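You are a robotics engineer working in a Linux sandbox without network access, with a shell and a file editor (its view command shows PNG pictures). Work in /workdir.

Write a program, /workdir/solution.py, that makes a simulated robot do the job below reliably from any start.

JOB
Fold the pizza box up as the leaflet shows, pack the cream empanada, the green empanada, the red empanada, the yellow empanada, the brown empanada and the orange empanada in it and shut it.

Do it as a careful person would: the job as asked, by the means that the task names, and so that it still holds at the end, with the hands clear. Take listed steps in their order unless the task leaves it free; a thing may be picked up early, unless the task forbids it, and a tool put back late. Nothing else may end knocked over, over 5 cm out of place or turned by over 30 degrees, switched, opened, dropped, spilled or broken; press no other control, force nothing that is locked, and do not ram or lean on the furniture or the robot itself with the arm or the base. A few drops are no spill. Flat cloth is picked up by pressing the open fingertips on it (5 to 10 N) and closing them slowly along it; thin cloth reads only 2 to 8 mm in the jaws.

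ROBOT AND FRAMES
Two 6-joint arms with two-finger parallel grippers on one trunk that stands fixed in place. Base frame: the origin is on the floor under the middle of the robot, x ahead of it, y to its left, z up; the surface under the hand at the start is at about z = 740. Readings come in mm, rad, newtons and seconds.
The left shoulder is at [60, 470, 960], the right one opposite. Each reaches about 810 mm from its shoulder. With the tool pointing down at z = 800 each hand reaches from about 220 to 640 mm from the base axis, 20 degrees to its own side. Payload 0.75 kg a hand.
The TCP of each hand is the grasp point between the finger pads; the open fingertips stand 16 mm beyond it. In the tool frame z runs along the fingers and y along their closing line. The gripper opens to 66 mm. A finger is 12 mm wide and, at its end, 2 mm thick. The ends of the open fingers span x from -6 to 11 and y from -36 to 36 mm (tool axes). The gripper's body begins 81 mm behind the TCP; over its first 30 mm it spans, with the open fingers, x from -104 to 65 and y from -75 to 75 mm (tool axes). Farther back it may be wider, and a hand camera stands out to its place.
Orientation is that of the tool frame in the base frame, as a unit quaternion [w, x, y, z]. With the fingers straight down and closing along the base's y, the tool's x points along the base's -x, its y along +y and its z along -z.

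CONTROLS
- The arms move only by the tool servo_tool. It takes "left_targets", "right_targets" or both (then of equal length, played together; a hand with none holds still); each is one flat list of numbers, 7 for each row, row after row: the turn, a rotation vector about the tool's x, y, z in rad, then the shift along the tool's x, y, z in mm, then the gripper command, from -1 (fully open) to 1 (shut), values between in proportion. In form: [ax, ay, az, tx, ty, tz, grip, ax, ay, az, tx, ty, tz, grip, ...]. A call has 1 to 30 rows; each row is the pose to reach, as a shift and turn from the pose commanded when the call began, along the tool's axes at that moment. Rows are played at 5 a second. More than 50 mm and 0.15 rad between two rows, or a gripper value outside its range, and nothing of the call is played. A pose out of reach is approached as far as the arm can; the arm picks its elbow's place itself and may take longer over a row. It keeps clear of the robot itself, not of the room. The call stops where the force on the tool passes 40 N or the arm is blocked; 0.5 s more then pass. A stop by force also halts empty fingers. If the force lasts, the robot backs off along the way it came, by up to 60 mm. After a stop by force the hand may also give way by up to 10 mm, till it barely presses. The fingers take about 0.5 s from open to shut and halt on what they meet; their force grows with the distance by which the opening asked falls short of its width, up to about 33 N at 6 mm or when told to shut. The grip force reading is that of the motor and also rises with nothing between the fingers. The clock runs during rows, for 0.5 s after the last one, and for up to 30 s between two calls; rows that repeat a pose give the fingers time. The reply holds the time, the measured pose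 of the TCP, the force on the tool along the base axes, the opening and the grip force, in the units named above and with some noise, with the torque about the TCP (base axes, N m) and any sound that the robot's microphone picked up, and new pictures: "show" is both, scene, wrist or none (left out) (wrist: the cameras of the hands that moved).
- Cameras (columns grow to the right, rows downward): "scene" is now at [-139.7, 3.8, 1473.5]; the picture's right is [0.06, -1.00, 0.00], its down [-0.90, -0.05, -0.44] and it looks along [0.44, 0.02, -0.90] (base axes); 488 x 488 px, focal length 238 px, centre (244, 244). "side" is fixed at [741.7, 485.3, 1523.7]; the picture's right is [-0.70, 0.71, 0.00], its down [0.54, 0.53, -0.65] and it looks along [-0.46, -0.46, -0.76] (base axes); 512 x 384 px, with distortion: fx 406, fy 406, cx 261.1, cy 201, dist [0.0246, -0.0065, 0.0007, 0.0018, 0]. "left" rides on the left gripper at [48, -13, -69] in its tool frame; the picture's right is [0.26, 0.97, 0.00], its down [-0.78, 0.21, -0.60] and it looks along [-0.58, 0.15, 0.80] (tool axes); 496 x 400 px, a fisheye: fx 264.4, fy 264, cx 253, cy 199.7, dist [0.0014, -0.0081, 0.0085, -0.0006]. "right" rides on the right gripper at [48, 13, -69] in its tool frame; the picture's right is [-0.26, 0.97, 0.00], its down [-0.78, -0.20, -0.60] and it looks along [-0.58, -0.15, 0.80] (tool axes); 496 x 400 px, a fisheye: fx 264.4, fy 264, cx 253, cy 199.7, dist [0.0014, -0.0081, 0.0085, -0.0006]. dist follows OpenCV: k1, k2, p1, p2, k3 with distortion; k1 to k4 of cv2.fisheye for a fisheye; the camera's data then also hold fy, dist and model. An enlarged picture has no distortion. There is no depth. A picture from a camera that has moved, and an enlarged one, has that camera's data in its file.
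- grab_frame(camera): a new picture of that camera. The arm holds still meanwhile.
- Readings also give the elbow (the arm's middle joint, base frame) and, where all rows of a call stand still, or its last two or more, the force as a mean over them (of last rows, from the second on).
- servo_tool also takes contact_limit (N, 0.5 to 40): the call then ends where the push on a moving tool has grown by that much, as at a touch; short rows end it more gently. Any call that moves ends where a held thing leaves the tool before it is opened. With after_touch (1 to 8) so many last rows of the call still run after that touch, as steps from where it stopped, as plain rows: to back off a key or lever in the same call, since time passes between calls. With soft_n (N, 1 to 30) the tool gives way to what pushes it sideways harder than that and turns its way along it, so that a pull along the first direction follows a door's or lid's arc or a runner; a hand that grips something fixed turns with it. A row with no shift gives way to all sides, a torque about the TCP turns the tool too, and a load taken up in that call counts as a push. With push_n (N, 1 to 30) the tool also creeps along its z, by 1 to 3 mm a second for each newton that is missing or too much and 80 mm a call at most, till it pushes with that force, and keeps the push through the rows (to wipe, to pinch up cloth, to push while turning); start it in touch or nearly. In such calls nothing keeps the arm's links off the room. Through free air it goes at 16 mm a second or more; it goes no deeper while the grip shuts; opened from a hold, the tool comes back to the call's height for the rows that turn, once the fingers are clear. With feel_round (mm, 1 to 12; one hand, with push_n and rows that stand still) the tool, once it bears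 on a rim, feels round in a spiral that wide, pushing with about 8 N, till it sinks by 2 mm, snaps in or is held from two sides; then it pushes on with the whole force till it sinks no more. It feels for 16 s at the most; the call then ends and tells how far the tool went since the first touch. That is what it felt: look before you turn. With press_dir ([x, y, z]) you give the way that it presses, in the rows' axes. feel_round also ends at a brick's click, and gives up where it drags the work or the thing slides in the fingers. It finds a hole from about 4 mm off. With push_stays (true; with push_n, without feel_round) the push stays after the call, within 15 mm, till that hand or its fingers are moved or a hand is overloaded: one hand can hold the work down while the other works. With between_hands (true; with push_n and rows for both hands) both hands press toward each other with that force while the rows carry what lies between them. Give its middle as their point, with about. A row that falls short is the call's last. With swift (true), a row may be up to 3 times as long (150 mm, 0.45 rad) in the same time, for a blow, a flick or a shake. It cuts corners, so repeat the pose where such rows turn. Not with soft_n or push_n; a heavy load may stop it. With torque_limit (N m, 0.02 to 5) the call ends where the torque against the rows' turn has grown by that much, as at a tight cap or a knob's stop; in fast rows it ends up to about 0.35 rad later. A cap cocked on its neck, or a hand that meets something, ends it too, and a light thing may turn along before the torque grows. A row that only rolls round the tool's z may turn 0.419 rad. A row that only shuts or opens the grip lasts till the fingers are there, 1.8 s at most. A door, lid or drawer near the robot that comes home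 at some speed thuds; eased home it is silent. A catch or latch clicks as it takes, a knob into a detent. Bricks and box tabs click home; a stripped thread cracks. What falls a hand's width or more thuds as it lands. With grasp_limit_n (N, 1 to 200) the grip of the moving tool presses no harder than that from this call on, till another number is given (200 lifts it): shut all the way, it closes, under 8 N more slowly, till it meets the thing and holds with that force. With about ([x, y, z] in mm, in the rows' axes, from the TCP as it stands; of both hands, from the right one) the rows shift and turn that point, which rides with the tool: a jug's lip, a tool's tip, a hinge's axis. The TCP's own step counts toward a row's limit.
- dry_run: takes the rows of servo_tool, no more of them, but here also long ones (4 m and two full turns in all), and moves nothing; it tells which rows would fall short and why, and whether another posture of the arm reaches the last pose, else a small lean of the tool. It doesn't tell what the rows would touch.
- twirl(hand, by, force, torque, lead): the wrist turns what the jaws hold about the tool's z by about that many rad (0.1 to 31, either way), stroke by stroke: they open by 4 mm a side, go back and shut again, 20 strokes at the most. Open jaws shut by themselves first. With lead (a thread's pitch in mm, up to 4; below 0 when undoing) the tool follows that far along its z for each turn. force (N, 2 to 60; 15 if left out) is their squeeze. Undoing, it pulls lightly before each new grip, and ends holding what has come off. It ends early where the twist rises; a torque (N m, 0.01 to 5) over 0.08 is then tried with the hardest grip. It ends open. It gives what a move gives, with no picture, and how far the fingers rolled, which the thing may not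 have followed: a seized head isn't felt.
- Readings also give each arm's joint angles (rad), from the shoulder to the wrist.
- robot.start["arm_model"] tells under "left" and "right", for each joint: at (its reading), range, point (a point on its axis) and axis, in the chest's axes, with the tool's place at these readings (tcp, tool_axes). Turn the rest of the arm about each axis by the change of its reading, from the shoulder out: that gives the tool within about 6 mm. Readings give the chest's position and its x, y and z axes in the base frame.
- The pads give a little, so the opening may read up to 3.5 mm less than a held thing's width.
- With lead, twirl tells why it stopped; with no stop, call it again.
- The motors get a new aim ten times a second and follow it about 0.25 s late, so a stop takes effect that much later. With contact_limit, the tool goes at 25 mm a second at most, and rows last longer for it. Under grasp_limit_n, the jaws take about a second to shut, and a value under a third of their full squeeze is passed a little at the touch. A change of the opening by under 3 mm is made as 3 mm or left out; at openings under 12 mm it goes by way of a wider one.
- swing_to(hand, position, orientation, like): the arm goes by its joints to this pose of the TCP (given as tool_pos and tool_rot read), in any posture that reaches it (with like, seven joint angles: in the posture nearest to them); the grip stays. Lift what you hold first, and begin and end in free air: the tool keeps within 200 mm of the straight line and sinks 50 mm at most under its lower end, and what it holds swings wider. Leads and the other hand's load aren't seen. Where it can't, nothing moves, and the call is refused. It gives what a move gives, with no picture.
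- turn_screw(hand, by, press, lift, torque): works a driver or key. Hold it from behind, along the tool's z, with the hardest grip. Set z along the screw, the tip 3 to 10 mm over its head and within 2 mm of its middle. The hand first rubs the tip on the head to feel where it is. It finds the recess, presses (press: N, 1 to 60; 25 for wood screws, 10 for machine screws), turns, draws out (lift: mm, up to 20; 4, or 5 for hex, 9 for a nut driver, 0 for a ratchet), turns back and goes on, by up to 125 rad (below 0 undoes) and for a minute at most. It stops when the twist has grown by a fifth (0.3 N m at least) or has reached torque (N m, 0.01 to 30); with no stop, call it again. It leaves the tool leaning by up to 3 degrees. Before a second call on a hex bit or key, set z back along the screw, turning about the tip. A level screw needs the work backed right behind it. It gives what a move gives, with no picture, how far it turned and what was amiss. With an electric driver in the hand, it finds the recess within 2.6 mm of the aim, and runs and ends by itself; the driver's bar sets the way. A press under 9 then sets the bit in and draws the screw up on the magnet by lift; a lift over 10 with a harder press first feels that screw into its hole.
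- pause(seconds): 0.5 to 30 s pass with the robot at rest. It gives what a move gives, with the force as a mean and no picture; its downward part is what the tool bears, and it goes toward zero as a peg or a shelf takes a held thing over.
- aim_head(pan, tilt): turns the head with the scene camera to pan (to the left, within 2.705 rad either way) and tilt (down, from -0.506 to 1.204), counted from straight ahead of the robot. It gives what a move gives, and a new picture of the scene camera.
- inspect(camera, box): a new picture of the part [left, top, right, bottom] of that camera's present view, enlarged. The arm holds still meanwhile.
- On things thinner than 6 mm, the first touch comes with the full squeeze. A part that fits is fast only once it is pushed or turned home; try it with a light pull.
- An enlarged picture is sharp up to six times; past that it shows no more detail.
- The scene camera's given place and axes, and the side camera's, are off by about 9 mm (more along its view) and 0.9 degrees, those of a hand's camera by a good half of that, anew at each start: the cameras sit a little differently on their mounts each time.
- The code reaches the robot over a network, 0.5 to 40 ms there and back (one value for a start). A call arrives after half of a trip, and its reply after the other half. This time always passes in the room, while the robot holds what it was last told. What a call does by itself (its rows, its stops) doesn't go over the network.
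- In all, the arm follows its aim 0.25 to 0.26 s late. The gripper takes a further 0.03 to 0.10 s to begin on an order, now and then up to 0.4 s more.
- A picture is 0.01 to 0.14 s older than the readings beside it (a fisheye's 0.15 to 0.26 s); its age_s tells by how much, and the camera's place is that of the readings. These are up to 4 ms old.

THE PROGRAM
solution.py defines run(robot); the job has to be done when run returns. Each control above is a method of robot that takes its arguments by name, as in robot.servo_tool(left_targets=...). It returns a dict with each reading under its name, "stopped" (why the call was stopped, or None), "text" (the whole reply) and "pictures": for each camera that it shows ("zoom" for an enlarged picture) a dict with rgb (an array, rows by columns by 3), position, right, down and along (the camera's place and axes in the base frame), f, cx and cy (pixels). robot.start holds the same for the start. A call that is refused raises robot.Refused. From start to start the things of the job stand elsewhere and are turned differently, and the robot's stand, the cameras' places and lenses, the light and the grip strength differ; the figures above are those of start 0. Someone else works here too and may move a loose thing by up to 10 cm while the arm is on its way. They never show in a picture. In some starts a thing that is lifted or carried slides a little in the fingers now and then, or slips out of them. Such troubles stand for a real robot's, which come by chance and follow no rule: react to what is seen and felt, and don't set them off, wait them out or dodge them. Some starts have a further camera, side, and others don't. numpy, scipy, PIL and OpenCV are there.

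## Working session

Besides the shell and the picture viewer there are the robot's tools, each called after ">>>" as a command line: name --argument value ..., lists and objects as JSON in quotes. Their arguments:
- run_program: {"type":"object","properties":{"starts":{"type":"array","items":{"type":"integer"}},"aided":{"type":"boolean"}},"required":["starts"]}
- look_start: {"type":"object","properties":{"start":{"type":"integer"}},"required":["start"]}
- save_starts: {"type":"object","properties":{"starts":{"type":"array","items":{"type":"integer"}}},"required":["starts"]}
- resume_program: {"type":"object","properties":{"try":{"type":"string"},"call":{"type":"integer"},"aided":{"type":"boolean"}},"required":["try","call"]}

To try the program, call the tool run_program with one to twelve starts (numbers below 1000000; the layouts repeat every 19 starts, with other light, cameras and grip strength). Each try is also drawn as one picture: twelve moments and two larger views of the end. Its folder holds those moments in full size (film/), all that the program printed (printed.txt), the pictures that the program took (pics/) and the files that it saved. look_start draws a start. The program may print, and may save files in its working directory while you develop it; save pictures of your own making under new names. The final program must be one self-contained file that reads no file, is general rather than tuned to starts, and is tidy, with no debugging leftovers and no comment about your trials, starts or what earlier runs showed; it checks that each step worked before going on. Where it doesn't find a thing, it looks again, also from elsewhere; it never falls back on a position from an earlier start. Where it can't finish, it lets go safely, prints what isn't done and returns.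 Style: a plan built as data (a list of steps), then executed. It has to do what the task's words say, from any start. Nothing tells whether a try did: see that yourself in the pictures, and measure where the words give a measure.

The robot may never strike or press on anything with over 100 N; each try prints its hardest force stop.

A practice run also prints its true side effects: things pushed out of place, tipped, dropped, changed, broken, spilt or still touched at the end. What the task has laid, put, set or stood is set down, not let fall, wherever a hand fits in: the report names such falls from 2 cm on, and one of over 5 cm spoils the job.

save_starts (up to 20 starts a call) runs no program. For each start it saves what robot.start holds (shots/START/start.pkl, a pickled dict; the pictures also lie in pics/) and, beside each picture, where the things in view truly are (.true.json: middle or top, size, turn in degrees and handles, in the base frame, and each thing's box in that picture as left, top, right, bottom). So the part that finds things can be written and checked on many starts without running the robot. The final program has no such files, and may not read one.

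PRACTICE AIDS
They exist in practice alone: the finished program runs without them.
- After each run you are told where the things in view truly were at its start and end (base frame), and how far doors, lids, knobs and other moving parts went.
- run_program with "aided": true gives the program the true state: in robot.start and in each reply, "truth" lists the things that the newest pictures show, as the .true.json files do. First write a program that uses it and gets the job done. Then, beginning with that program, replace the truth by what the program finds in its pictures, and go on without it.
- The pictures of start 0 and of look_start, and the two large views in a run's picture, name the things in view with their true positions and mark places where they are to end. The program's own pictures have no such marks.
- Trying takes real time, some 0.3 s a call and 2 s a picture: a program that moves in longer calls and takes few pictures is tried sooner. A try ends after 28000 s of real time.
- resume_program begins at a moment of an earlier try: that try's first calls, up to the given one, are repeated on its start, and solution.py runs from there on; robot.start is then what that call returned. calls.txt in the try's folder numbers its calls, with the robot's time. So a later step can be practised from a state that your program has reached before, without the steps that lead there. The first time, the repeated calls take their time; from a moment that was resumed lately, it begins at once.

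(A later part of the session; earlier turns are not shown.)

```bash
cd /workdir && cat dev/core.py
```

```text
import numpy as np, pickle, cv2, time, os
from scipy.spatial.transform import Rotation as Rot
np.set_printoptions(precision=1, suppress=True, linewidth=170)
X, Y, Z = np.eye(3)
DOWN = np.diag([-1., 1., -1.])
def vec(*v): return np.array(v, float)
def unit(v): return np.asarray(v, float) / np.linalg.norm(v)
def expr(v): return Rot.from_rotvec(np.asarray(v, float)).as_matrix()
def logr(R): return Rot.from_matrix(R).as_rotvec()
def turn(axis, deg): return expr(unit(axis) * np.radians(deg))
def rx(d): return turn(X, d)
def ry(d): return turn(Y, d)
def rz(d): return turn(Z, d)
def q2r(q): return Rot.from_quat([q[1], q[2], q[3], q[0]]).as_matrix()
def r2q(R):
    q = Rot.from_matrix(R).as_quat(); return [float(q[3]), float(q[0]), float(q[1]), float(q[2])]
JOINTS = [0, 1, 3, 4, 5, 6]
SPRING = vec(68, 330, 190, 70, 80, 25)
STICK = vec(3.7, 11.3, 9.5, 5, 3, 8) / 1000
SAG = vec(0, 36, 20, 50, 45, 0) / 1000
NO_LOAD = np.zeros(6)
class Pose:
    """TCP place and turn, opening, jaw order, and the wrench (about the TCP) the hand is to exert."""
    def __init__(s, p, R, w, load=NO_LOAD, jaw=None):
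        s.p, s.R, s.w, s.load = np.array(p, float), R, w, load
        s.jaw = w if jaw is None else jaw
    def tip(s, side=0): return s.p + s.R @ vec(0, side * s.w / 2, 16)
def tip_pose(tip, R, w, side=0, force=(0, 0, 0), moment=(0, 0, 0), jaw=None):
    arm = R @ vec(0, side * w / 2, 16); force = np.array(force, float)
    return Pose(tip - arm, R, w, np.r_[force, np.cross(arm / 1000, force) + moment], jaw)
def blend(a, b, t):
    return Pose(a.p + (b.p - a.p) * t, a.R @ expr(logr(a.R.T @ b.R) * t), a.w + (b.w - a.w) * t, a.load + (b.load - a.load) * t, a.jaw + (b.jaw - a.jaw) * t)
class Arm:
    def __init__(s, rig, name):
        s.rig, s.name = rig, name
        m = rig.robot.start['arm_model'][name] if 'arm_model' in rig.robot.start else pickle.load(open('/workdir/shots/0/start.pkl', 'rb'))['arm_model'][name]
        chest = np.array(rig.robot.start['chest position'])
        s.axes = [unit(m['axis'][j]) for j in JOINTS]; s.points = [chest + m['point'][j] for j in JOINTS]
        s.q0 = np.array(m['at'])[JOINTS]; s.limits = np.array(m['range'])[JOINTS]
        s.tcp = chest + m['tcp']; s.frame = Rot.from_matrix(np.array(m['tool_axes']).T).as_matrix()
        s.drift = np.zeros(6); s.offset = np.zeros(6); s.stick = 1; s.goal = s.now(); s.sync()
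    def read(s, key): return s.rig.last[s.name + '_' + key]
    def q(s): return np.array(s.read('joint angles'))[JOINTS]
    def force(s): return np.array(s.read('wrist_force'))
    def now(s): return Pose(s.read('tool_pos'), q2r(s.read('tool_rot')), s.read('width'))
    def kin(s, q):
        R, t, cols = np.eye(3), np.zeros(3), []
        for axis, point, angle in zip(s.axes, s.points, q - s.q0):
            a, p = R @ axis, R @ point + t
            Q = expr(a * angle); R, t = Q @ R, Q @ (t - p) + p; cols.append((a, p))
        tcp = R @ s.tcp + t
        return tcp, R @ s.frame, np.array([np.r_[np.cross(a, tcp - p) / 1000, a] for a, p in cols]).T
    def solve(s, pose, q):
        for _ in range(30):
            p, R, J = s.kin(q); e = np.r_[(pose.p - p) / 1000, logr(pose.R @ R.T)]
            if np.abs(e).max() < 5e-5: break
            d = J.T @ np.linalg.solve(J @ J.T + 1e-6 * np.eye(6), e)
            q = q + d * min(1, .4 / np.abs(d).max())
        return q, J, np.abs(e).max() < 1e-3
    def sync(s):
        now = s.now(); s.cmd = (now.p + s.offset[:3] * 1000, expr(s.offset[3:]) @ now.R)
    def swing(s, pose, **k):
        s.rig.note(s.rig.robot.swing_to(hand=s.name, position=[float(v) for v in pose.p], orientation=r2q(pose.R), **k))
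        s.cmd = (pose.p, pose.R); s.goal = Pose(pose.p, pose.R, s.goal.w, jaw=s.goal.jaw); s.drift = np.zeros(6)
    def orders(s, poses):
        q = s.solve(s.goal, s.q())[0]; out = []; last = Pose(*s.cmd, s.goal.w, jaw=s.goal.jaw)
        for pose in poses:
            q1, J, _ = s.solve(pose, q)
            s.drift = np.clip(s.drift + (q1 - q) / .002, -1, 1); q = q1
            s.offset = J @ (STICK * s.stick * s.drift + SAG * J[2] + J.T @ pose.load / SPRING)
            order = Pose(pose.p + s.offset[:3] * 1000, expr(s.offset[3:]) @ pose.R, pose.w, jaw=pose.jaw)
            n = 1 + int(max(np.linalg.norm(order.p - last.p) / 48, np.linalg.norm(logr(last.R.T @ order.R)) / .145))
            out += [(blend(last, order, (i + 1) / n), pose) for i in range(n)]; last = order
        return out
    def rub(s, *poses):
        """the force that the joints' friction adds to the reading: now, or after these poses"""
        q, J, _ = s.solve(s.goal, s.q()); drift = s.drift
        for pose in poses:
            q1, J, _ = s.solve(pose, q); drift = np.clip(drift + (q1 - q) / .002, -1, 1); q = q1
        return -np.linalg.solve(J.T, SPRING * STICK * s.stick * drift)[:3]
    def flat(s, orders):
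        p0, R0 = s.cmd
        return [float(v) for o, _ in orders for v in (*logr(R0.T @ o.R), *(R0.T @ (o.p - p0)), np.clip(1 - o.jaw / 33, -1, 1))]
    def play(s, poses, free=False, **k):
        orders = s.orders(poses)
        for i in range(0, len(orders), 30):
            r = s.rig.note(s.rig.robot.servo_tool(**{s.name + '_targets': s.flat(orders[i:i + 30])}, **k))
            o, pose = orders[i:i + 30][-1]; s.cmd, s.goal = (o.p, o.R), pose
            if 'commanded pose is now the measured' in r['text']:
                s.offset = np.zeros(6); s.sync(); s.goal = s.now(); s.goal.jaw = pose.jaw
            elif 'out of reach' in r['text']: s.offset = np.zeros(6); s.sync(); s.goal = s.now(); s.goal.jaw = pose.jaw
            if r['stopped']: return r
        if free: s.sync()
        return r
    def rows(s, way, step=30., ang=5., rows=1, jaw=25.):
        out, a = [], s.goal
        for b in way:
            n = int(np.ceil(max(rows, np.linalg.norm(b.p - a.p) / step, np.degrees(np.linalg.norm(logr(a.R.T @ b.R))) / ang, abs(b.jaw - a.jaw) / jaw, np.linalg.norm(b.load - a.load) / 10)))
            out += [blend(a, b, (i + 1) / n) for i in range(n)]; a = b
        return out
    def go(s, *way, step=30., ang=5., rows=1, jaw=25., **k): return s.play(s.rows(way, step, ang, rows, jaw), **k)
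class Rig:
    def __init__(s, robot):
        s.robot = robot; s.last = robot.start; s.n = -1; s.truth = {}; s.note(robot.start)
        s.left, s.right = Arm(s, 'left'), Arm(s, 'right')
    def note(s, r):
        s.n += 1
        if 'right_tool_pos' in r:
            s.last = r
            for l in r['text'].split('\n'):
                if s.n and not l.startswith(('time:', 'left_', 'right_', 'chest', 'head pan', 'right joints allow', 'left joints allow', 'stops so far')): print(f'  [{s.n}]', l[:170])
        for t in r.get('truth') or []: s.truth[t['name']] = dict(t, n=s.n)
        return r
    def save(s):
        pickle.dump((s.n, s.truth, [(a.cmd, a.drift, a.offset, vars(a.goal)) for a in (s.left, s.right)]), open(f'state_{s.n}.pkl', 'wb'))
    def load(s, f):
        s.n, s.truth, A = pickle.load(open(f, 'rb'))
        for a, (a.cmd, a.drift, a.offset, g) in zip((s.left, s.right), A): a.goal = Pose(g['p'], g['R'], g['w'], g['load'], g['jaw'])
    def grab(s, cam): return s.note(s.robot.grab_frame(camera=cam))['pictures'][cam]
    def head(s, pan, tilt): return s.note(s.robot.aim_head(pan=pan, tilt=tilt))['pictures']['scene']
    def angles(s):
        b = s.truth.get('pizza box')
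        return str(b and (b['centre'], b['yaw'], b['n'])) + ' ' + str({k[10:]: v['now'] if v['n'] == s.n else (v['now'], v['n']) for k, v in s.truth.items() if 'now' in v and abs(v['now']) > .5})
    def frame(s):
        b = s.truth['pizza box']; return vec(*b['centre'][:2], 743), rz(b['yaw'] - 180)
def track(a, poses):
    p = poses[0].p; sh = a.points[0]
    q = vec(np.arctan2(p[1] - sh[1], p[0] - sh[0]), .3, 1.4, 0, 1.4, 0)
    d = a.kin(q)[1].T @ poses[0].R; q[5] = np.arctan2(d[1, 0], d[0, 0]); Q = []
    for po in poses:
        q, J, ok = a.solve(po, q)
        if not ok: return None
        Q.append(q)
    Q = np.array(Q); Q[:, 5] -= 2 * np.pi * np.round((Q[:, 5].max() + Q[:, 5].min()) / 4 / np.pi)
    return Q
def ease(a, Q):
    if Q is None: return -9
    return min((Q - a.limits[:, 0]).min(), (a.limits[:, 1] - Q).min(), np.abs(Q[:, 4]).min())
def like(q): return [float(v) for v in np.insert(q, 2, 0)]
HINGE = {'far': (101.4, 0, 0, 48), 'near': (-101.4, 0, 180, 48), 'fwing': (97, -270, 0, 40), 'nwing': (-97, -270, 180, 40), 'flap': (0, -358, -90, 40), 'inner': (0, 154.7, 90, 52.6), 'front': (0, 106.6, 90, 48)}
class Fold:
    def __init__(s, g, name, along=0, lean=46):
        s.g, s.a, s.name, s.along = g, g.right, name, along; s.tilt = 0; s.gain = 1; s.place(); best = None
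        for s.s in (1, -1):
            for s.beta in (9, -9, 20, -20):
                Q = track(s.a, [s.P(0, L, 46) for L in np.arange(-3, lean + 1, 3)])
                score = min(ease(s.a, Q), .35) - abs(s.beta) * .003 + .01 * ease(s.a, Q)
                if best is None or score > best[0]: best = score, s.s, s.beta, Q
        _, s.s, s.beta, s.Q = best
    def place(s):
        c, B = s.g.frame(); x, y, yaw, s.len = HINGE[s.name]; s.F = B @ rz(yaw); s.o = c + B @ vec(x, y, 0) + s.F @ vec(0, s.along, 0)
    def P(s, d, L, w, P=0, f=0, M=0, jaw=None, z=0):
        R = s.F @ ry(-L - s.tilt) @ rz(-9 * np.sign(s.beta)) @ rx(s.beta) @ rz(90 * s.s) @ DOWN
        return tip_pose(s.o + s.F @ vec(-d, 0, z + 6 * abs(np.sin(np.radians(s.beta)))), R, w, s.s, s.F @ vec(-f, 0, -P * s.gain), s.F @ vec(0, -M, 0), jaw)
    def rep(s, tag):
        c, B = s.g.frame(); x, y, yaw, _ = HINGE[s.name]; F = B @ rz(yaw); o = c + B @ vec(x, y, 0); n = s.a.now(); zz = F.T @ n.R[:, 2]
        print(s.g.n, tag, 'in', F.T @ (n.tip(s.s) - o), 'out', (F.T @ (n.tip(-s.s) - o))[::2], 'L %.0f' % np.degrees(np.arctan2(zz[0], -zz[2])), 'F', F.T @ s.a.force(), 'M %.2f' % (F.T @ s.a.read('moment'))[1], 'w', n.w, 'gf', s.a.read('finger_force'), s.g.angles())
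    def arrive(s, d, w, z=90):
        s.a.swing(s.P(d, 0, w, z=z), like=like(s.Q[0]))
def brief(s):
    b = s.truth.get('pizza box'); ab = lambda k: ''.join(w[0] for w in k[10:].split()) if k[10:] != 'lid' else 'lid'
    return '%s %s%s ' % (b['centre'], (b['yaw']) % 360 - 180, '' if b['n'] == s.n else '(old)') + ' '.join('%s=%.0f%s' % (ab(k), v['now'], '' if v['n'] == s.n else "'") for k, v in s.truth.items() if 'now' in v and abs(v['now']) > 2)
Rig.angles = brief
```

```bash
cd /workdir && cat dev/prim.py && cat dev/t5.py && cat dev/mk.sh && ls runs/065_start4 | head -30
```

```text
sind=lambda d: np.sin(np.radians(d)); cosd=lambda d: np.cos(np.radians(d))
VERB=True
def follow(k,d=0):
    n=k.a.now(); e=k.F.T@(n.tip(k.s)-k.o); k.o=k.o+k.F@vec(e[0]+d,0,0)
def centre(k,d=None):
    e=k.a.now().tip(k.s)-k.a.goal.tip(k.s); k.o=k.o+e
    g=k.a.goal; k.a.goal=Pose(g.p+e,g.R,g.w,g.load,g.jaw)
    if d is not None: follow(k,d)
def drag(g,to,at=(0,-60)):
    a=g.right; c,B=g.frame(); p=c+B@vec(*at,0); R=DOWN; d=vec(*to,743)-c; u=unit(d)
    T=lambda p,z=0,P=0,f=0: tip_pose(p+Z*z,R,40,0,-Z*P+u*f)
    a.swing(T(p,90),like=like(track(a,[T(p)])[0]))
    a.go(T(p,10),free=True)
    a.go(T(p),T(p,0,14,6),T(p+d,0,14,6),T(p+d,0,2),T(p+d,40),step=10,free=True,show='wrist'); print('dragged',g.angles())
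Rig.grip=.9
KEY={'near':'right side','far':'left side','nwing':'right lid wing','fwing':'left lid wing','flap':'lid flap','inner':'inner wall'}
def rehearse(k,d,w,R=22):
    """inner tip down at a lean, rolled upright: gives the drift of the read tip per degree and the lean at which the outer tip lands"""
    a=k.a; P=k.P; a.stick=.5; z=0
    a.go(P(d,24,w,z=12),free=True,grasp_limit_n=200)
    for _ in range(6):
        a.go(P(d,24,w,13,z=z),step=5)
        if a.force()[2]>8: break
        z-=3
    k.o=k.o+Z*z; a.goal=P(d,24,w,13); centre(k); rec=[]
    for L in (21,14,7,2):
        a.go(P(d,L,w,R),ang=3.5,rows=2); t=a.now().tip(k.s); rec.append((L,*(k.F.T@t))); F=k.F.T@a.force(); centre(k)
    rec=np.array(rec); drift=np.polyfit(rec[:,0],rec[:,1:],1)[0]
    way=[]
    for L in (-1,-4,-7):
        k.o=k.o+k.F@drift*-3; p=P(d,L,w,R); t=p.tip(-k.s)
        way.append(p if L>-3 else tip_pose(t+Z*(w*sind(-L)-3),p.R,w,-k.s,(0,0,-R*.7)))
    a.go(*way); n=a.now(); zo=n.tip(-k.s)[2]
    L0=(zo-rec[-1,3]+2*drift[2])/(drift[2]+np.radians(w)); k.o=k.o+k.F@drift*(L0+7)
    return drift,L0,F
def ang(g,name): return g.truth['pizza box '+KEY[name]]['now']+(g.truth['pizza box wall top']['now'] if name=='inner' else 0)
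def lean(k):
    y=-k.s*k.F.T@k.a.now().R[:,1]; return np.degrees(np.arctan2(y[2],y[0]))
def land(k,d,L,w):
    a=k.a; P=k.P; z=0
    for _ in range(6):
        a.go(P(d,L,w,13,z=z),step=5)
        if a.force()[2]>8: break
        z-=3
    k.o=k.o+Z*z; a.goal=P(d,L,w,13); centre(k)
def stroke(k,s,f=10):
    plan=((3,7,30),(6.5,7,31),(9,11,31),(13,11,31),(18,11,30),(24,9,30),(30,7,30),(36,6,30),(42,5,30)) if s<8 else ((4,6,30),(10,7,30),(17,7,30),(24,6,30),(30,5,30),(36,5,30),(42,5,30))
    g,a,P,n=k.g,k.a,k.P,k.len; k.place(); w0=66; d=np.sqrt(58**2-(n*sind(s))**2)-n*cosd(s); o=n*sind(s)
    if s<4 or not hasattr(k,'L0'):
        a.go(P(d,24,w0,z=50)); k.drift,L0,F=rehearse(k,d,w0); k.L0=L0*w0/(n+d); L0=k.L0; a.go(P(d,L0+.5,w0,10),rows=2); print('   s',k.s,'beta',k.beta,'L0 %.1f'%L0,np.round(k.drift*10,1))
    else:
        L0=k.L0+1; a.go(P(d,L0,w0,z=50),P(d,L0,w0,z=8),free=True); a.stick=.5; land(k,d,L0,w0)
    W=lambda t: d*cosd(t)+np.sqrt(max(n*n-(o+d*sind(t))**2,1))-2*sind(t)
    R=24
    a.go(P(d,L0+.3,W(0)+4,R,3),rows=2)
    a.go(P(d,L0+.3,W(0)-1,R,4,jaw=W(0)-3),rows=3); w=a.now().w; a.goal=P(d,L0+.3,w,R,4,jaw=W(0)-3)
    e=k.F.T@(a.now().tip(k.s)-a.goal.tip(k.s)); base=k.o+k.F@vec(e[0],e[1],0); F=k.F.T@a.force(); dw=w-W(0); dj=dw; sq=0; ff=4
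    def T(t):
        k.o=base+k.F@(k.drift*t)
        return P(d,L0+t,W(t)+dw,R,ff,min(.6,t*.05),jaw=W(t)+dj-sq)
    t0=.3; out='%s s%.0f d%.0f w%.1f g%.0f F%.0f,%.0f b%.0f,%.0f>%.0f,%.0f'%(k.name,s,d,w,a.read('finger_force'),F[0],F[2],*(k.F.T@a.rub())[::2],*(k.F.T@a.rub(T(5)))[::2])
    for t1,sq,goal in plan:
        F=k.F.T@(a.force()-a.rub()+a.rub(T(t0),T(t1)))
        R+=np.clip(goal-F[2],-8,8 if t0<5 else 3); ff+=np.clip(f-F[0],-5,4 if t0<5 else 2)
        r=a.go(*[T(t) for t in np.linspace(t0+.3,t1,5 if t1==9 else 3)],jaw=70,show='wrist'); t0=t1
        w1=a.now().w; F=k.F.T@a.force(); gf=a.read('finger_force')
        out+=' | %.0f w%.0f g%.0f F%.0f,%.0f'%(ang(g,k.name),w1-W(t1)-w+W(0),gf,F[0],F[2])
        if (gf<3 and t1<20) or r['stopped']: break
        dw=w1-W(t1)
        if gf<(18 if sq>9 else 6 if t1<20 else 0): dj=min(dj,dw)
        if w1<w+W(t1)-W(0)-9: break
    L=lean(k); a.goal=P(d,L,w1,10,jaw=a.goal.jaw); centre(k); a.stick=1
    a.go(P(d,L,w1+6,10),P(d,L*.6,w0,6),P(d,L*.4,w0,z=8),P(d,10,w0,z=55),jaw=7,ang=7,free=True,show='wrist'); print(out,'=>',g.angles())
def flatten(k,s,end):
    g,a,P,n=k.g,k.a,k.P,k.len; k.place(); w0=66; d=min(44,60-n*cosd(s))
    a.go(P(d,0,w0,z=55),P(d,0,w0,z=8),free=True); a.stick=.5; land(k,d,0,w0); base=k.o.copy(); way=[]
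    for t in np.linspace(0,1,21):
        th=s+(end-s)*t; L=40*min(1,t*1.6); k.o=base+k.F@(k.drift*L)
        w=min(d*cosd(L)+n*cosd(th-L),66) if n*sind(th-L)>d*sind(L) and th-L<90 else d*sind(th)/sind(th-L)
        if th-L>45: w=max(w,d*sind(th)/sind(th-L))
        way.append(P(d,L,w-3*(th<80),22,8))
    out='%s flatten s%.0f d%.0f'%(k.name,s,d)
    for part in (way[:7],way[7:14],way[14:]):
        a.go(*part,show='wrist'); F=k.F.T@a.force(); e=k.F.T@(a.now().tip(k.s)-a.goal.tip(k.s))
        out+=' | %.0f w%.0f/%.0f g%.0f F%.0f,%.0f e%.0f'%(ang(g,k.name),a.now().w,a.goal.w,a.read('finger_force'),F[0],F[2],e[0])
    a.goal=P(d,40,a.now().w,12,jaw=a.goal.jaw); centre(k); a.stick=1
    a.go(P(d,40,50,12),P(d,10,62,12),P(d,0,62),P(d,0,62,z=65),jaw=6,free=True,show='wrist'); print(out,'=>',g.angles())
def raise_flap(g,name,along=0,end=160,want=75):
    k=Fold(g,name,along); k.a.stick=1; k.a.swing(k.P(15,24,66,z=90),like=like(k.Q[9])); k.drift=vec(0,.38,.05); g.grab('right')
    for _ in range(7):
        s=ang(g,name)
        if s>want: break
        if s<35: stroke(k,max(0,s))
        else: flatten(k,s,end)
    g.save()
def run(robot):
    g=Rig(robot); g.load('/workdir/runs/065_start4/state_324.pkl'); g.head(-.5,1.1)
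    raise_flap(g,'far',-20,142,70)
    g.right.go(Pose(g.right.goal.p+Z*40,g.right.goal.R,66),free=True)
    drag(g,(435,-255),at=(0,-40))
    for name,along,end,want in (('nwing',0,155,70),('near',0,142,70),('inner',0,175,80)):
        g.head(-.5,1.1)
        raise_flap(g,name,along,end,want)
#!/bin/sh
cd /workdir; cat dev/core.py dev/prim.py "$@" > solution.py; python3 -m py_compile solution.py
calls.txt
film
film.png
pics
printed.txt
solution.py
state_118.pkl
state_189.pkl
state_245.pkl
state_323.pkl
state_56.pkl
```

```bash
cd /workdir && sed -i 's/state_324/state_323/' dev/t5.py && dev/mk.sh dev/t5.py && tail -5 runs/065_start4/calls.txt
```

```text
320 426.2 s servo_tool
321 428.2 s servo_tool
322 434.9 s servo_tool
323 439.5 s servo_tool
324 440.5 s aim_head
```

>>> resume_program --try "065_start4" --call 323 --aided true

```text
start 4: the program ran to its end; ended at 671 s after 182 calls; force stops 8, the hardest at 45 N; side effects: none; picture: runs/066_start4/film.png
truly, at the start (base frame, mm): pizza box middle [359.0, -200.0, 741.0], turned 179.0 degrees; empanada middle [427.0, 194.0, 754.0], turned -91.0 degrees; pizza box inside top [359.0, -201.0, 743.0], turned 179.0 degrees; empanada middle [436.0, 292.0, 754.0], turned -101.0 degrees; empanada middle [505.0, 187.0, 754.0], turned -98.0 degrees; empanada middle [514.0, 285.0, 754.0], turned -88.0 degrees; empanada middle [582.0, 179.0, 754.0], turned -90.0 degrees; empanada middle [592.0, 278.0, 754.0], turned -99.0 degrees; baking sheet middle [508.0, 236.0, 744.0], turned -95.0 degrees; pizza box front wall middle [360.0, -69.0, 741.0], turned to -0.0 degrees (shut 90.0, open 0.0); pizza box wall top middle [360.0, -42.0, 741.0], turned to 0.0 degrees (shut 90.0, open 0.0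); pizza box inner wall middle [360.0, -15.0, 741.0], turned to 0.0 degrees (shut 90.0, open 0.0); pizza box right front ear middle [234.0, -66.0, 741.0], turned to -0.0 degrees (shut 90.0, open 0.0); pizza box left front ear middle [485.0, -69.0, 741.0], turned to -0.0 degrees (shut 90.0, open 0.0); pizza box right side middle [233.0, -199.0, 741.0], turned to 0.0 degrees (shut 90.0, open 0.0); pizza box left side middle [484.0, -201.0, 741.0], turned to 0.0 degrees (shut 90.0, open 0.0)
truly, at the end (base frame, mm): pizza box middle [444.0, -274.0, 742.0], turned -176.0 degrees; empanada middle [427.0, 194.0, 754.0], turned -91.0 degrees; pizza box inside top [444.0, -276.0, 743.0], turned -176.0 degrees; empanada middle [436.0, 292.0, 754.0], turned -101.0 degrees; empanada middle [505.0, 187.0, 754.0], turned -98.0 degrees; empanada middle [514.0, 285.0, 754.0], turned -88.0 degrees; empanada middle [582.0, 179.0, 754.0], turned -90.0 degrees; empanada middle [592.0, 278.0, 754.0], turned -99.0 degrees; pizza box wall top middle [432.0, -116.0, 742.0], turned to 0.4 degrees (shut 90.0, open 0.0); pizza box inner wall middle [430.0, -89.0, 742.0], turned to -0.2 degrees (shut 90.0, open 0.0); pizza box front wall middle [434.0, -143.0, 741.0], turned to -0.0 degrees (shut 90.0, open 0.0); pizza box right front ear middle [325.0, -150.0, 764.0], turned to -1.0 degrees (shut 90.0, open 0.0); pizza box left front ear middle [544.0, -134.0, 764.0], turned to -5.8 degrees (shut 90.0, open 0.0); pizza box right side middle [335.0, -282.0, 765.0], turned to 72.9 degrees (shut 90.0, open 0.0); pizza box left side middle [551.0, -266.0, 765.0], turned to 76.1 degrees (shut 90.0, open 0.0); pizza box back wall middle [453.0, -404.0, 742.0], turned to -0.0 degrees (shut 90.0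, open 0.0)
truly, parts that move: pizza box front wall turns from 90 (shut) to 0 (open) degrees: -0 at the start, -0 to 0.7 on the way, -0 at the end; pizza box wall top turns from 90 (shut) to 0 (open) degrees: 0 at the start, 0 to 0.4 on the way, 0.4 at the end; pizza box inner wall turns from 90 (shut) to 0 (open) degrees: 0 at the start, -0.3 to 0 on the way, -0.2 at the end; pizza box right front ear turns from 90 (shut) to 0 (open) degrees: -0 at the start, -2.9 to -0 on the way, -1 at the end; pizza box left front ear turns from 90 (shut) to 0 (open) degrees: -0 at the start, -20.8 to 0.1 on the way, -5.8 at the end; pizza box right side turns from 90 (shut) to 0 (open) degrees: 0 at the start, 0 to 136.1 on the way, 72.9 at the end; pizza box left side turns from 90 (shut) to 0 (open) degrees: 0 at the start, 0 to 144.7 on the way, 76.1 at the end; pizza box back wall turns from 90 (shut) to 0 (open) degrees: -0 at the start, -0.1 to 0.3 on the way, -0 at the end
=-6 llw=77' rlw=30' lf=78'
   s -1 beta -9 L0 -1.4 [-0.2  3.8  0.9]
nwing s30 d20 w53.0 g3 F10,29 b7,6>7,5 | 52 w-5 g1 F7,26 => [438.0, -253.0, 742.0] 2.0 lfe=-6' rs=64 ls=76' lbe=-6 llw=77 rlw=33 lf=78
nwing s33 d20 w53.0 g6 F5,20 b7,6>7,5 | 47 w-4 g6 F6,20 | 66 w-13 g0 F12,28 => [438.0, -254.0, 742.0] 2.0 lfe=-6' rs=64 ls=76' lbe=-6 llw=77 rlw=34 lf=78
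nwing s34 d20 w52.1 g2 F8,25 b7,6>7,5 | 49 w-5 g3 F5,24 => [439.0, -254.0, 742.0] 2.0 lfe=-6' rs=64 ls=76' lbe=-6 llw=77 rlw=34 lf=78
nwing s34 d20 w51.6 g3 F5,15 b7,5>7,5 | 42 w-3 g6 F5,18 | 57 w-6 g0 F11,25 => [439.0, -254.0, 742.0] 2.0 lfe=-6' rs=64 ls=76' lbe=-6 llw=77 rlw=34 lf=78
nwing s34 d20 w50.1 g1 F4,20 b7,6>7,5 | 48 w-5 g3 F9,27 => [440.0, -254.0, 742.0] 2.0 lfe=-6' rs=64 ls=76' lbe=-6 llw=77 rlw=34 lf=78
nwing s34 d20 w51.7 g3 F4,18 b7,5>7,5 | 46 w-4 g5 F6,21 | 66 w-11 g0 F8,24 => [440.0, -254.0, 742.0] 2.0 lfe=-6' rs=64 ls=76' lbe=-6 llw=77 rlw=34 lf=78
nwing s34 d20 w50.4 g0 F5,15 b7,5>7,5 | 43 w-4 g6 F9,22 | 58 w-6 g0 F12,28 => [441.0, -254.0, 742.0] 3.0 lfe=-6' rs=64 ls=76' lbe=-6 llw=77 rlw=34 lf=78
near flatten s64 d39 | 85 w55/55 g0 F10,18 e-2 | 115 w41/43 g0 F7,15 e-4 | 136 w26/25 g3 F11,19 e-4 => [445.0, -259.0, 742.0] 4.0 lfe=-6' rs=73 ls=76 lbe=-6' llw=77' rlw=34' lf=78'
   s -1 beta -9 L0 -3.4 [ 1.1  3.4 -1.5]
inner s0 d5 w55.8 g0 F10,20 b9,-3>8,-4 | 0 w-8 g0 F8,27 => [444.0, -262.0, 742.0] 4.0 lfe=-6 rs=73 ls=76 lbe=-6' llw=77' rlw=34' lf=78'
   s -1 beta -9 L0 -3.3 [ 0.8  3.7 -1.6]
inner s0 d5 w56.7 g0 F7,22 b8,-4>8,-4 | 0 w-8 g0 F9,33 => [443.0, -264.0, 742.0] 4.0 lfe=-6 rs=73 ls=76 lbe=-6' llw=77' rlw=34' lf=78'
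   s -1 beta -9 L0 -3.2 [ 0.8  3.6 -1.5]
inner s0 d5 w54.0 g0 F8,19 b8,-4>8,-4 | 0 w-8 g0 F9,27 => [443.0, -267.0, 742.0] 4.0 lfe=-6 rs=73 ls=76 lbe=-6' llw=77' rlw=34' lf=78'
   s -1 beta -9 L0 -3.4 [ 1.   3.7 -1.7]
inner s0 d5 w54.0 g0 F7,20 b8,-4>8,-4 | 0 w-8 g0 F9,26 => [443.0, -269.0, 742.0] 4.0 lfe=-6 rs=73 ls=76 lbe=-6' llw=77' rlw=34' lf=78'
   s -1 beta -9 L0 -3.6 [ 1.   3.9 -1.6]
inner s0 d5 w54.1 g0 F6,22 b8,-4>8,-4 | 0 w-9 g0 F11,27 => [443.0, -271.0, 742.0] 4.0 lfe=-6 rs=73 ls=76 lbe=-6' llw=77' rlw=34' lf=78'
   s -1 beta -9 L0 -3.0 [ 1.   3.6 -1.5]
inner s0 d5 w56.2 g0 F7,23 b8,-4>7,-4 | 0 w-8 g0 F10,31 => [442.0, -274.0, 742.0] 4.0 lfe=-6 rs=73 ls=76 lbe=-6' llw=77' rlw=34' lf=78'
   s -1 beta -9 L0 -3.4 [ 1.1  3.6 -1.6]
inner s0 d5 w56.4 g0 F7,22 b8,-4>7,-4 | 0 w-8 g0 F8,33 => [444.0, -274.0, 742.0] 4.0 lfe=-6 rs=73 ls=76 lbe=-6' llw=77' rlw=34' lf=78'
```

```bash
cd /workdir && cat runs/066_start4/printed.txt | cut -c1-260 | head -50
```

```text
far flatten s41 d24 | 76 w49/49 g0 F8,22 e-2 | 109 w35/37 g0 F-2,30 e-2 | 137 w17/15 g7 F4,25 e-2 => [393.0, -194.0, 741.0] 1.0 rs=64 ls=69 llw=77' rlw=30' lf=78'
far flatten s69 d43 | 96 w56/55 g0 F6,22 e-1 | 121 w44/44 g0 F-1,30 e-1 | 145 w27/27 g8 F1,28 e1 => [390.0, -178.0, 742.0] 2.0 lfe=-6 rs=64 ls=77 lbe=-6 llw=77' rlw=30' lf=78'
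dragged [438.0, -253.0, 742.0] 2.0 lfe=-6 rs=64 ls=76 lbe=-6 llw=77' rlw=30' lf=78'
   s -1 beta -9 L0 -1.4 [-0.2  3.8  0.9]
nwing s30 d20 w53.0 g3 F10,29 b7,6>7,5 | 52 w-5 g1 F7,26 => [438.0, -253.0, 742.0] 2.0 lfe=-6' rs=64 ls=76' lbe=-6 llw=77 rlw=33 lf=78
nwing s33 d20 w53.0 g6 F5,20 b7,6>7,5 | 47 w-4 g6 F6,20 | 66 w-13 g0 F12,28 => [438.0, -254.0, 742.0] 2.0 lfe=-6' rs=64 ls=76' lbe=-6 llw=77 rlw=34 lf=78
nwing s34 d20 w52.1 g2 F8,25 b7,6>7,5 | 49 w-5 g3 F5,24 => [439.0, -254.0, 742.0] 2.0 lfe=-6' rs=64 ls=76' lbe=-6 llw=77 rlw=34 lf=78
nwing s34 d20 w51.6 g3 F5,15 b7,5>7,5 | 42 w-3 g6 F5,18 | 57 w-6 g0 F11,25 => [439.0, -254.0, 742.0] 2.0 lfe=-6' rs=64 ls=76' lbe=-6 llw=77 rlw=34 lf=78
nwing s34 d20 w50.1 g1 F4,20 b7,6>7,5 | 48 w-5 g3 F9,27 => [440.0, -254.0, 742.0] 2.0 lfe=-6' rs=64 ls=76' lbe=-6 llw=77 rlw=34 lf=78
nwing s34 d20 w51.7 g3 F4,18 b7,5>7,5 | 46 w-4 g5 F6,21 | 66 w-11 g0 F8,24 => [440.0, -254.0, 742.0] 2.0 lfe=-6' rs=64 ls=76' lbe=-6 llw=77 rlw=34 lf=78
nwing s34 d20 w50.4 g0 F5,15 b7,5>7,5 | 43 w-4 g6 F9,22 | 58 w-6 g0 F12,28 => [441.0, -254.0, 742.0] 3.0 lfe=-6' rs=64 ls=76' lbe=-6 llw=77 rlw=34 lf=78
near flatten s64 d39 | 85 w55/55 g0 F10,18 e-2 | 115 w41/43 g0 F7,15 e-4 | 136 w26/25 g3 F11,19 e-4 => [445.0, -259.0, 742.0] 4.0 lfe=-6' rs=73 ls=76 lbe=-6' llw=77' rlw=34' lf=78'
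   s -1 beta -9 L0 -3.4 [ 1.1  3.4 -1.5]
inner s0 d5 w55.8 g0 F10,20 b9,-3>8,-4 | 0 w-8 g0 F8,27 => [444.0, -262.0, 742.0] 4.0 lfe=-6 rs=73 ls=76 lbe=-6' llw=77' rlw=34' lf=78'
   s -1 beta -9 L0 -3.3 [ 0.8  3.7 -1.6]
inner s0 d5 w56.7 g0 F7,22 b8,-4>8,-4 | 0 w-8 g0 F9,33 => [443.0, -264.0, 742.0] 4.0 lfe=-6 rs=73 ls=76 lbe=-6' llw=77' rlw=34' lf=78'
   s -1 beta -9 L0 -3.2 [ 0.8  3.6 -1.5]
inner s0 d5 w54.0 g0 F8,19 b8,-4>8,-4 | 0 w-8 g0 F9,27 => [443.0, -267.0, 742.0] 4.0 lfe=-6 rs=73 ls=76 lbe=-6' llw=77' rlw=34' lf=78'
   s -1 beta -9 L0 -3.4 [ 1.   3.7 -1.7]
inner s0 d5 w54.0 g0 F7,20 b8,-4>8,-4 | 0 w-8 g0 F9,26 => [443.0, -269.0, 742.0] 4.0 lfe=-6 rs=73 ls=76 lbe=-6' llw=77' rlw=34' lf=78'
   s -1 beta -9 L0 -3.6 [ 1.   3.9 -1.6]
inner s0 d5 w54.1 g0 F6,22 b8,-4>8,-4 | 0 w-9 g0 F11,27 => [443.0, -271.0, 742.0] 4.0 lfe=-6 rs=73 ls=76 lbe=-6' llw=77' rlw=34' lf=78'
   s -1 beta -9 L0 -3.0 [ 1.   3.6 -1.5]
inner s0 d5 w56.2 g0 F7,23 b8,-4>7,-4 | 0 w-8 g0 F10,31 => [442.0, -274.0, 742.0] 4.0 lfe=-6 rs=73 ls=76 lbe=-6' llw=77' rlw=34' lf=78'
   s -1 beta -9 L0 -3.4 [ 1.1  3.6 -1.6]
inner s0 d5 w56.4 g0 F7,22 b8,-4>7,-4 | 0 w-8 g0 F8,33 => [444.0, -274.0, 742.0] 4.0 lfe=-6 rs=73 ls=76 lbe=-6' llw=77' rlw=34' lf=78'
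```

View /workdir/runs/066_start4/film.png

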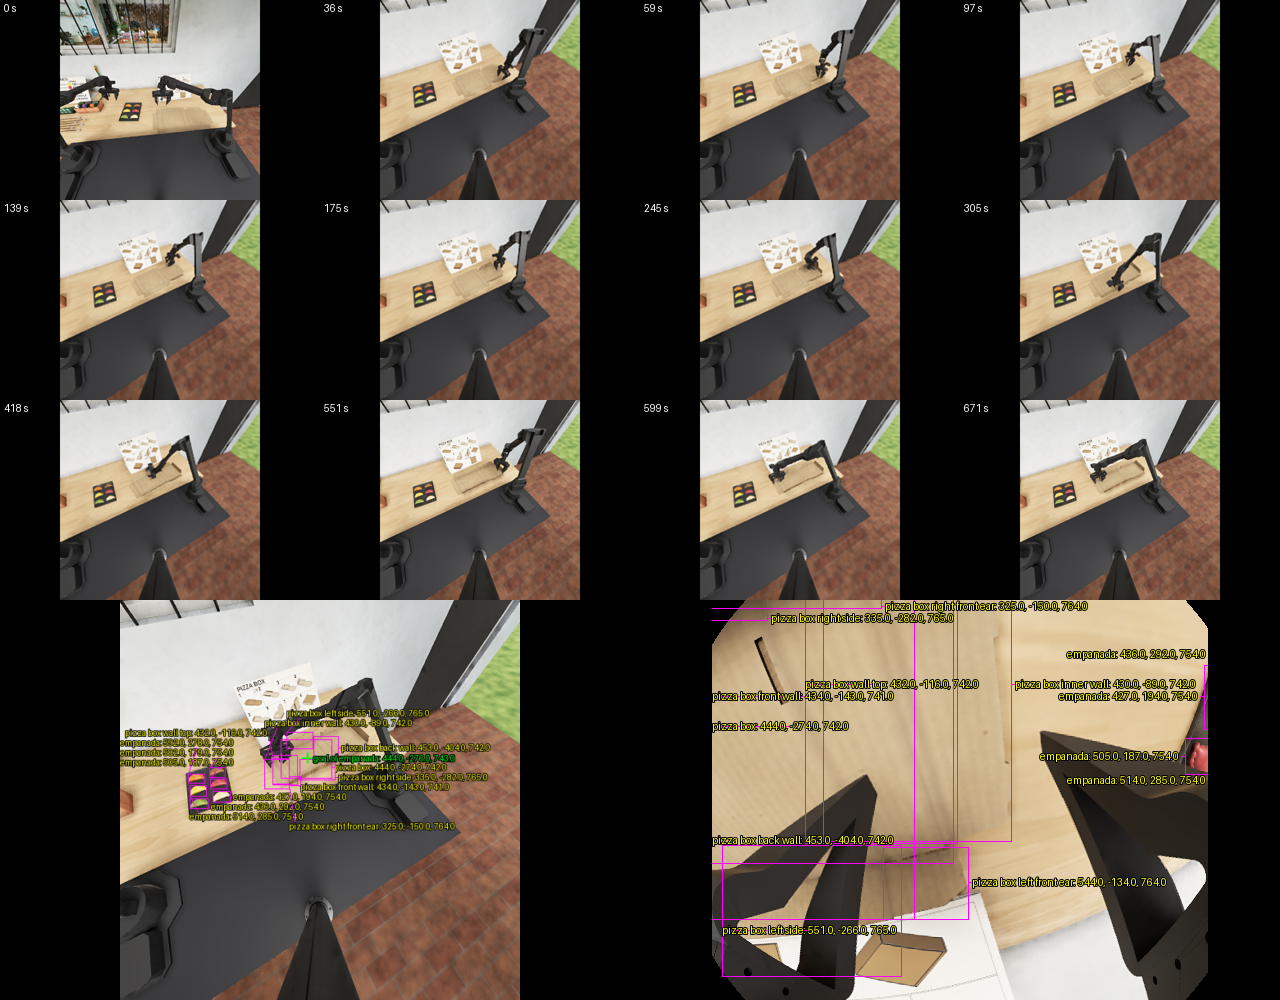

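```bash
cd /workdir && cat dev/m.py; ls runs/066_start4/pics | grep png | tail -22 | tr '\n' ' '; tail -20 runs/066_start4/printed.txt | cut -c1-200 | head -3
```

```text
#!/usr/bin/env python3
"""m.py RUN [cols] name name ... -> tmp/m.png montage"""
import sys,glob,os,numpy as np
from PIL import Image,ImageDraw
a=sys.argv[1:]
run=sorted(glob.glob(f'/workdir/runs/{a[0]}*'))[-1] if a[0]!='last' else sorted(glob.glob('/workdir/runs/*'))[-1]
cols=int(a[1]); S=int(a[2]); fs=[]
for n in a[3:]:
    fs+=sorted(glob.glob(f'{run}/pics/{n}*.png')) or sorted(glob.glob(f'{run}/{n}'))
rows=(len(fs)+cols-1)//cols
M=Image.new('RGB',(cols*S,rows*S))
for i,f in enumerate(fs):
    im=Image.open(f).convert('RGB'); k=S/max(im.size); im=im.resize((int(im.width*k),int(im.height*k)),Image.LANCZOS)
    ImageDraw.Draw(im).text((3,3),os.path.basename(f)[:-4],fill=(255,0,255))
    M.paste(im,((i%cols)*S,(i//cols)*S))
M.save('/workdir/tmp/m.png'); print(run,len(fs))
449_scene.png 451_right.png 454_right.png 455_right.png 456_right.png 457_right.png 458_scene.png 460_right.png 472_right.png 473_right.png 485_right.png 486_right.png 499_right.png 500_right.png 512_right.png 513_right.png 526_right.png 527_right.png 539_right.png 540_right.png 553_right.png 554_right.png nwing s34 d20 w52.1 g2 F8,25 b7,6>7,5 | 49 w-5 g3 F5,24 => [439.0, -254.0, 742.0] 2.0 lfe=-6' rs=64 ls=76' lbe=-6 llw=77 rlw=34 lf=78
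nwing s34 d20 w51.6 g3 F5,15 b7,5>7,5 | 42 w-3 g6 F5,18 | 57 w-6 g0 F11,25 => [439.0, -254.0, 742.0] 2.0 lfe=-6' rs=64 ls=76' lbe=-6 llw=77 rlw=34 lf=78
nwing s34 d20 w50.1 g1 F4,20 b7,6>7,5 | 48 w-5 g3 F9,27 => [440.0, -254.0, 742.0] 2.0 lfe=-6' rs=64 ls=76' lbe=-6 llw=77 rlw=34 lf=78
```

```bash
cd /workdir && python3 dev/m.py 066 2 600 472_right 553_right
```

```text
/workdir/runs/066_start4 2
```

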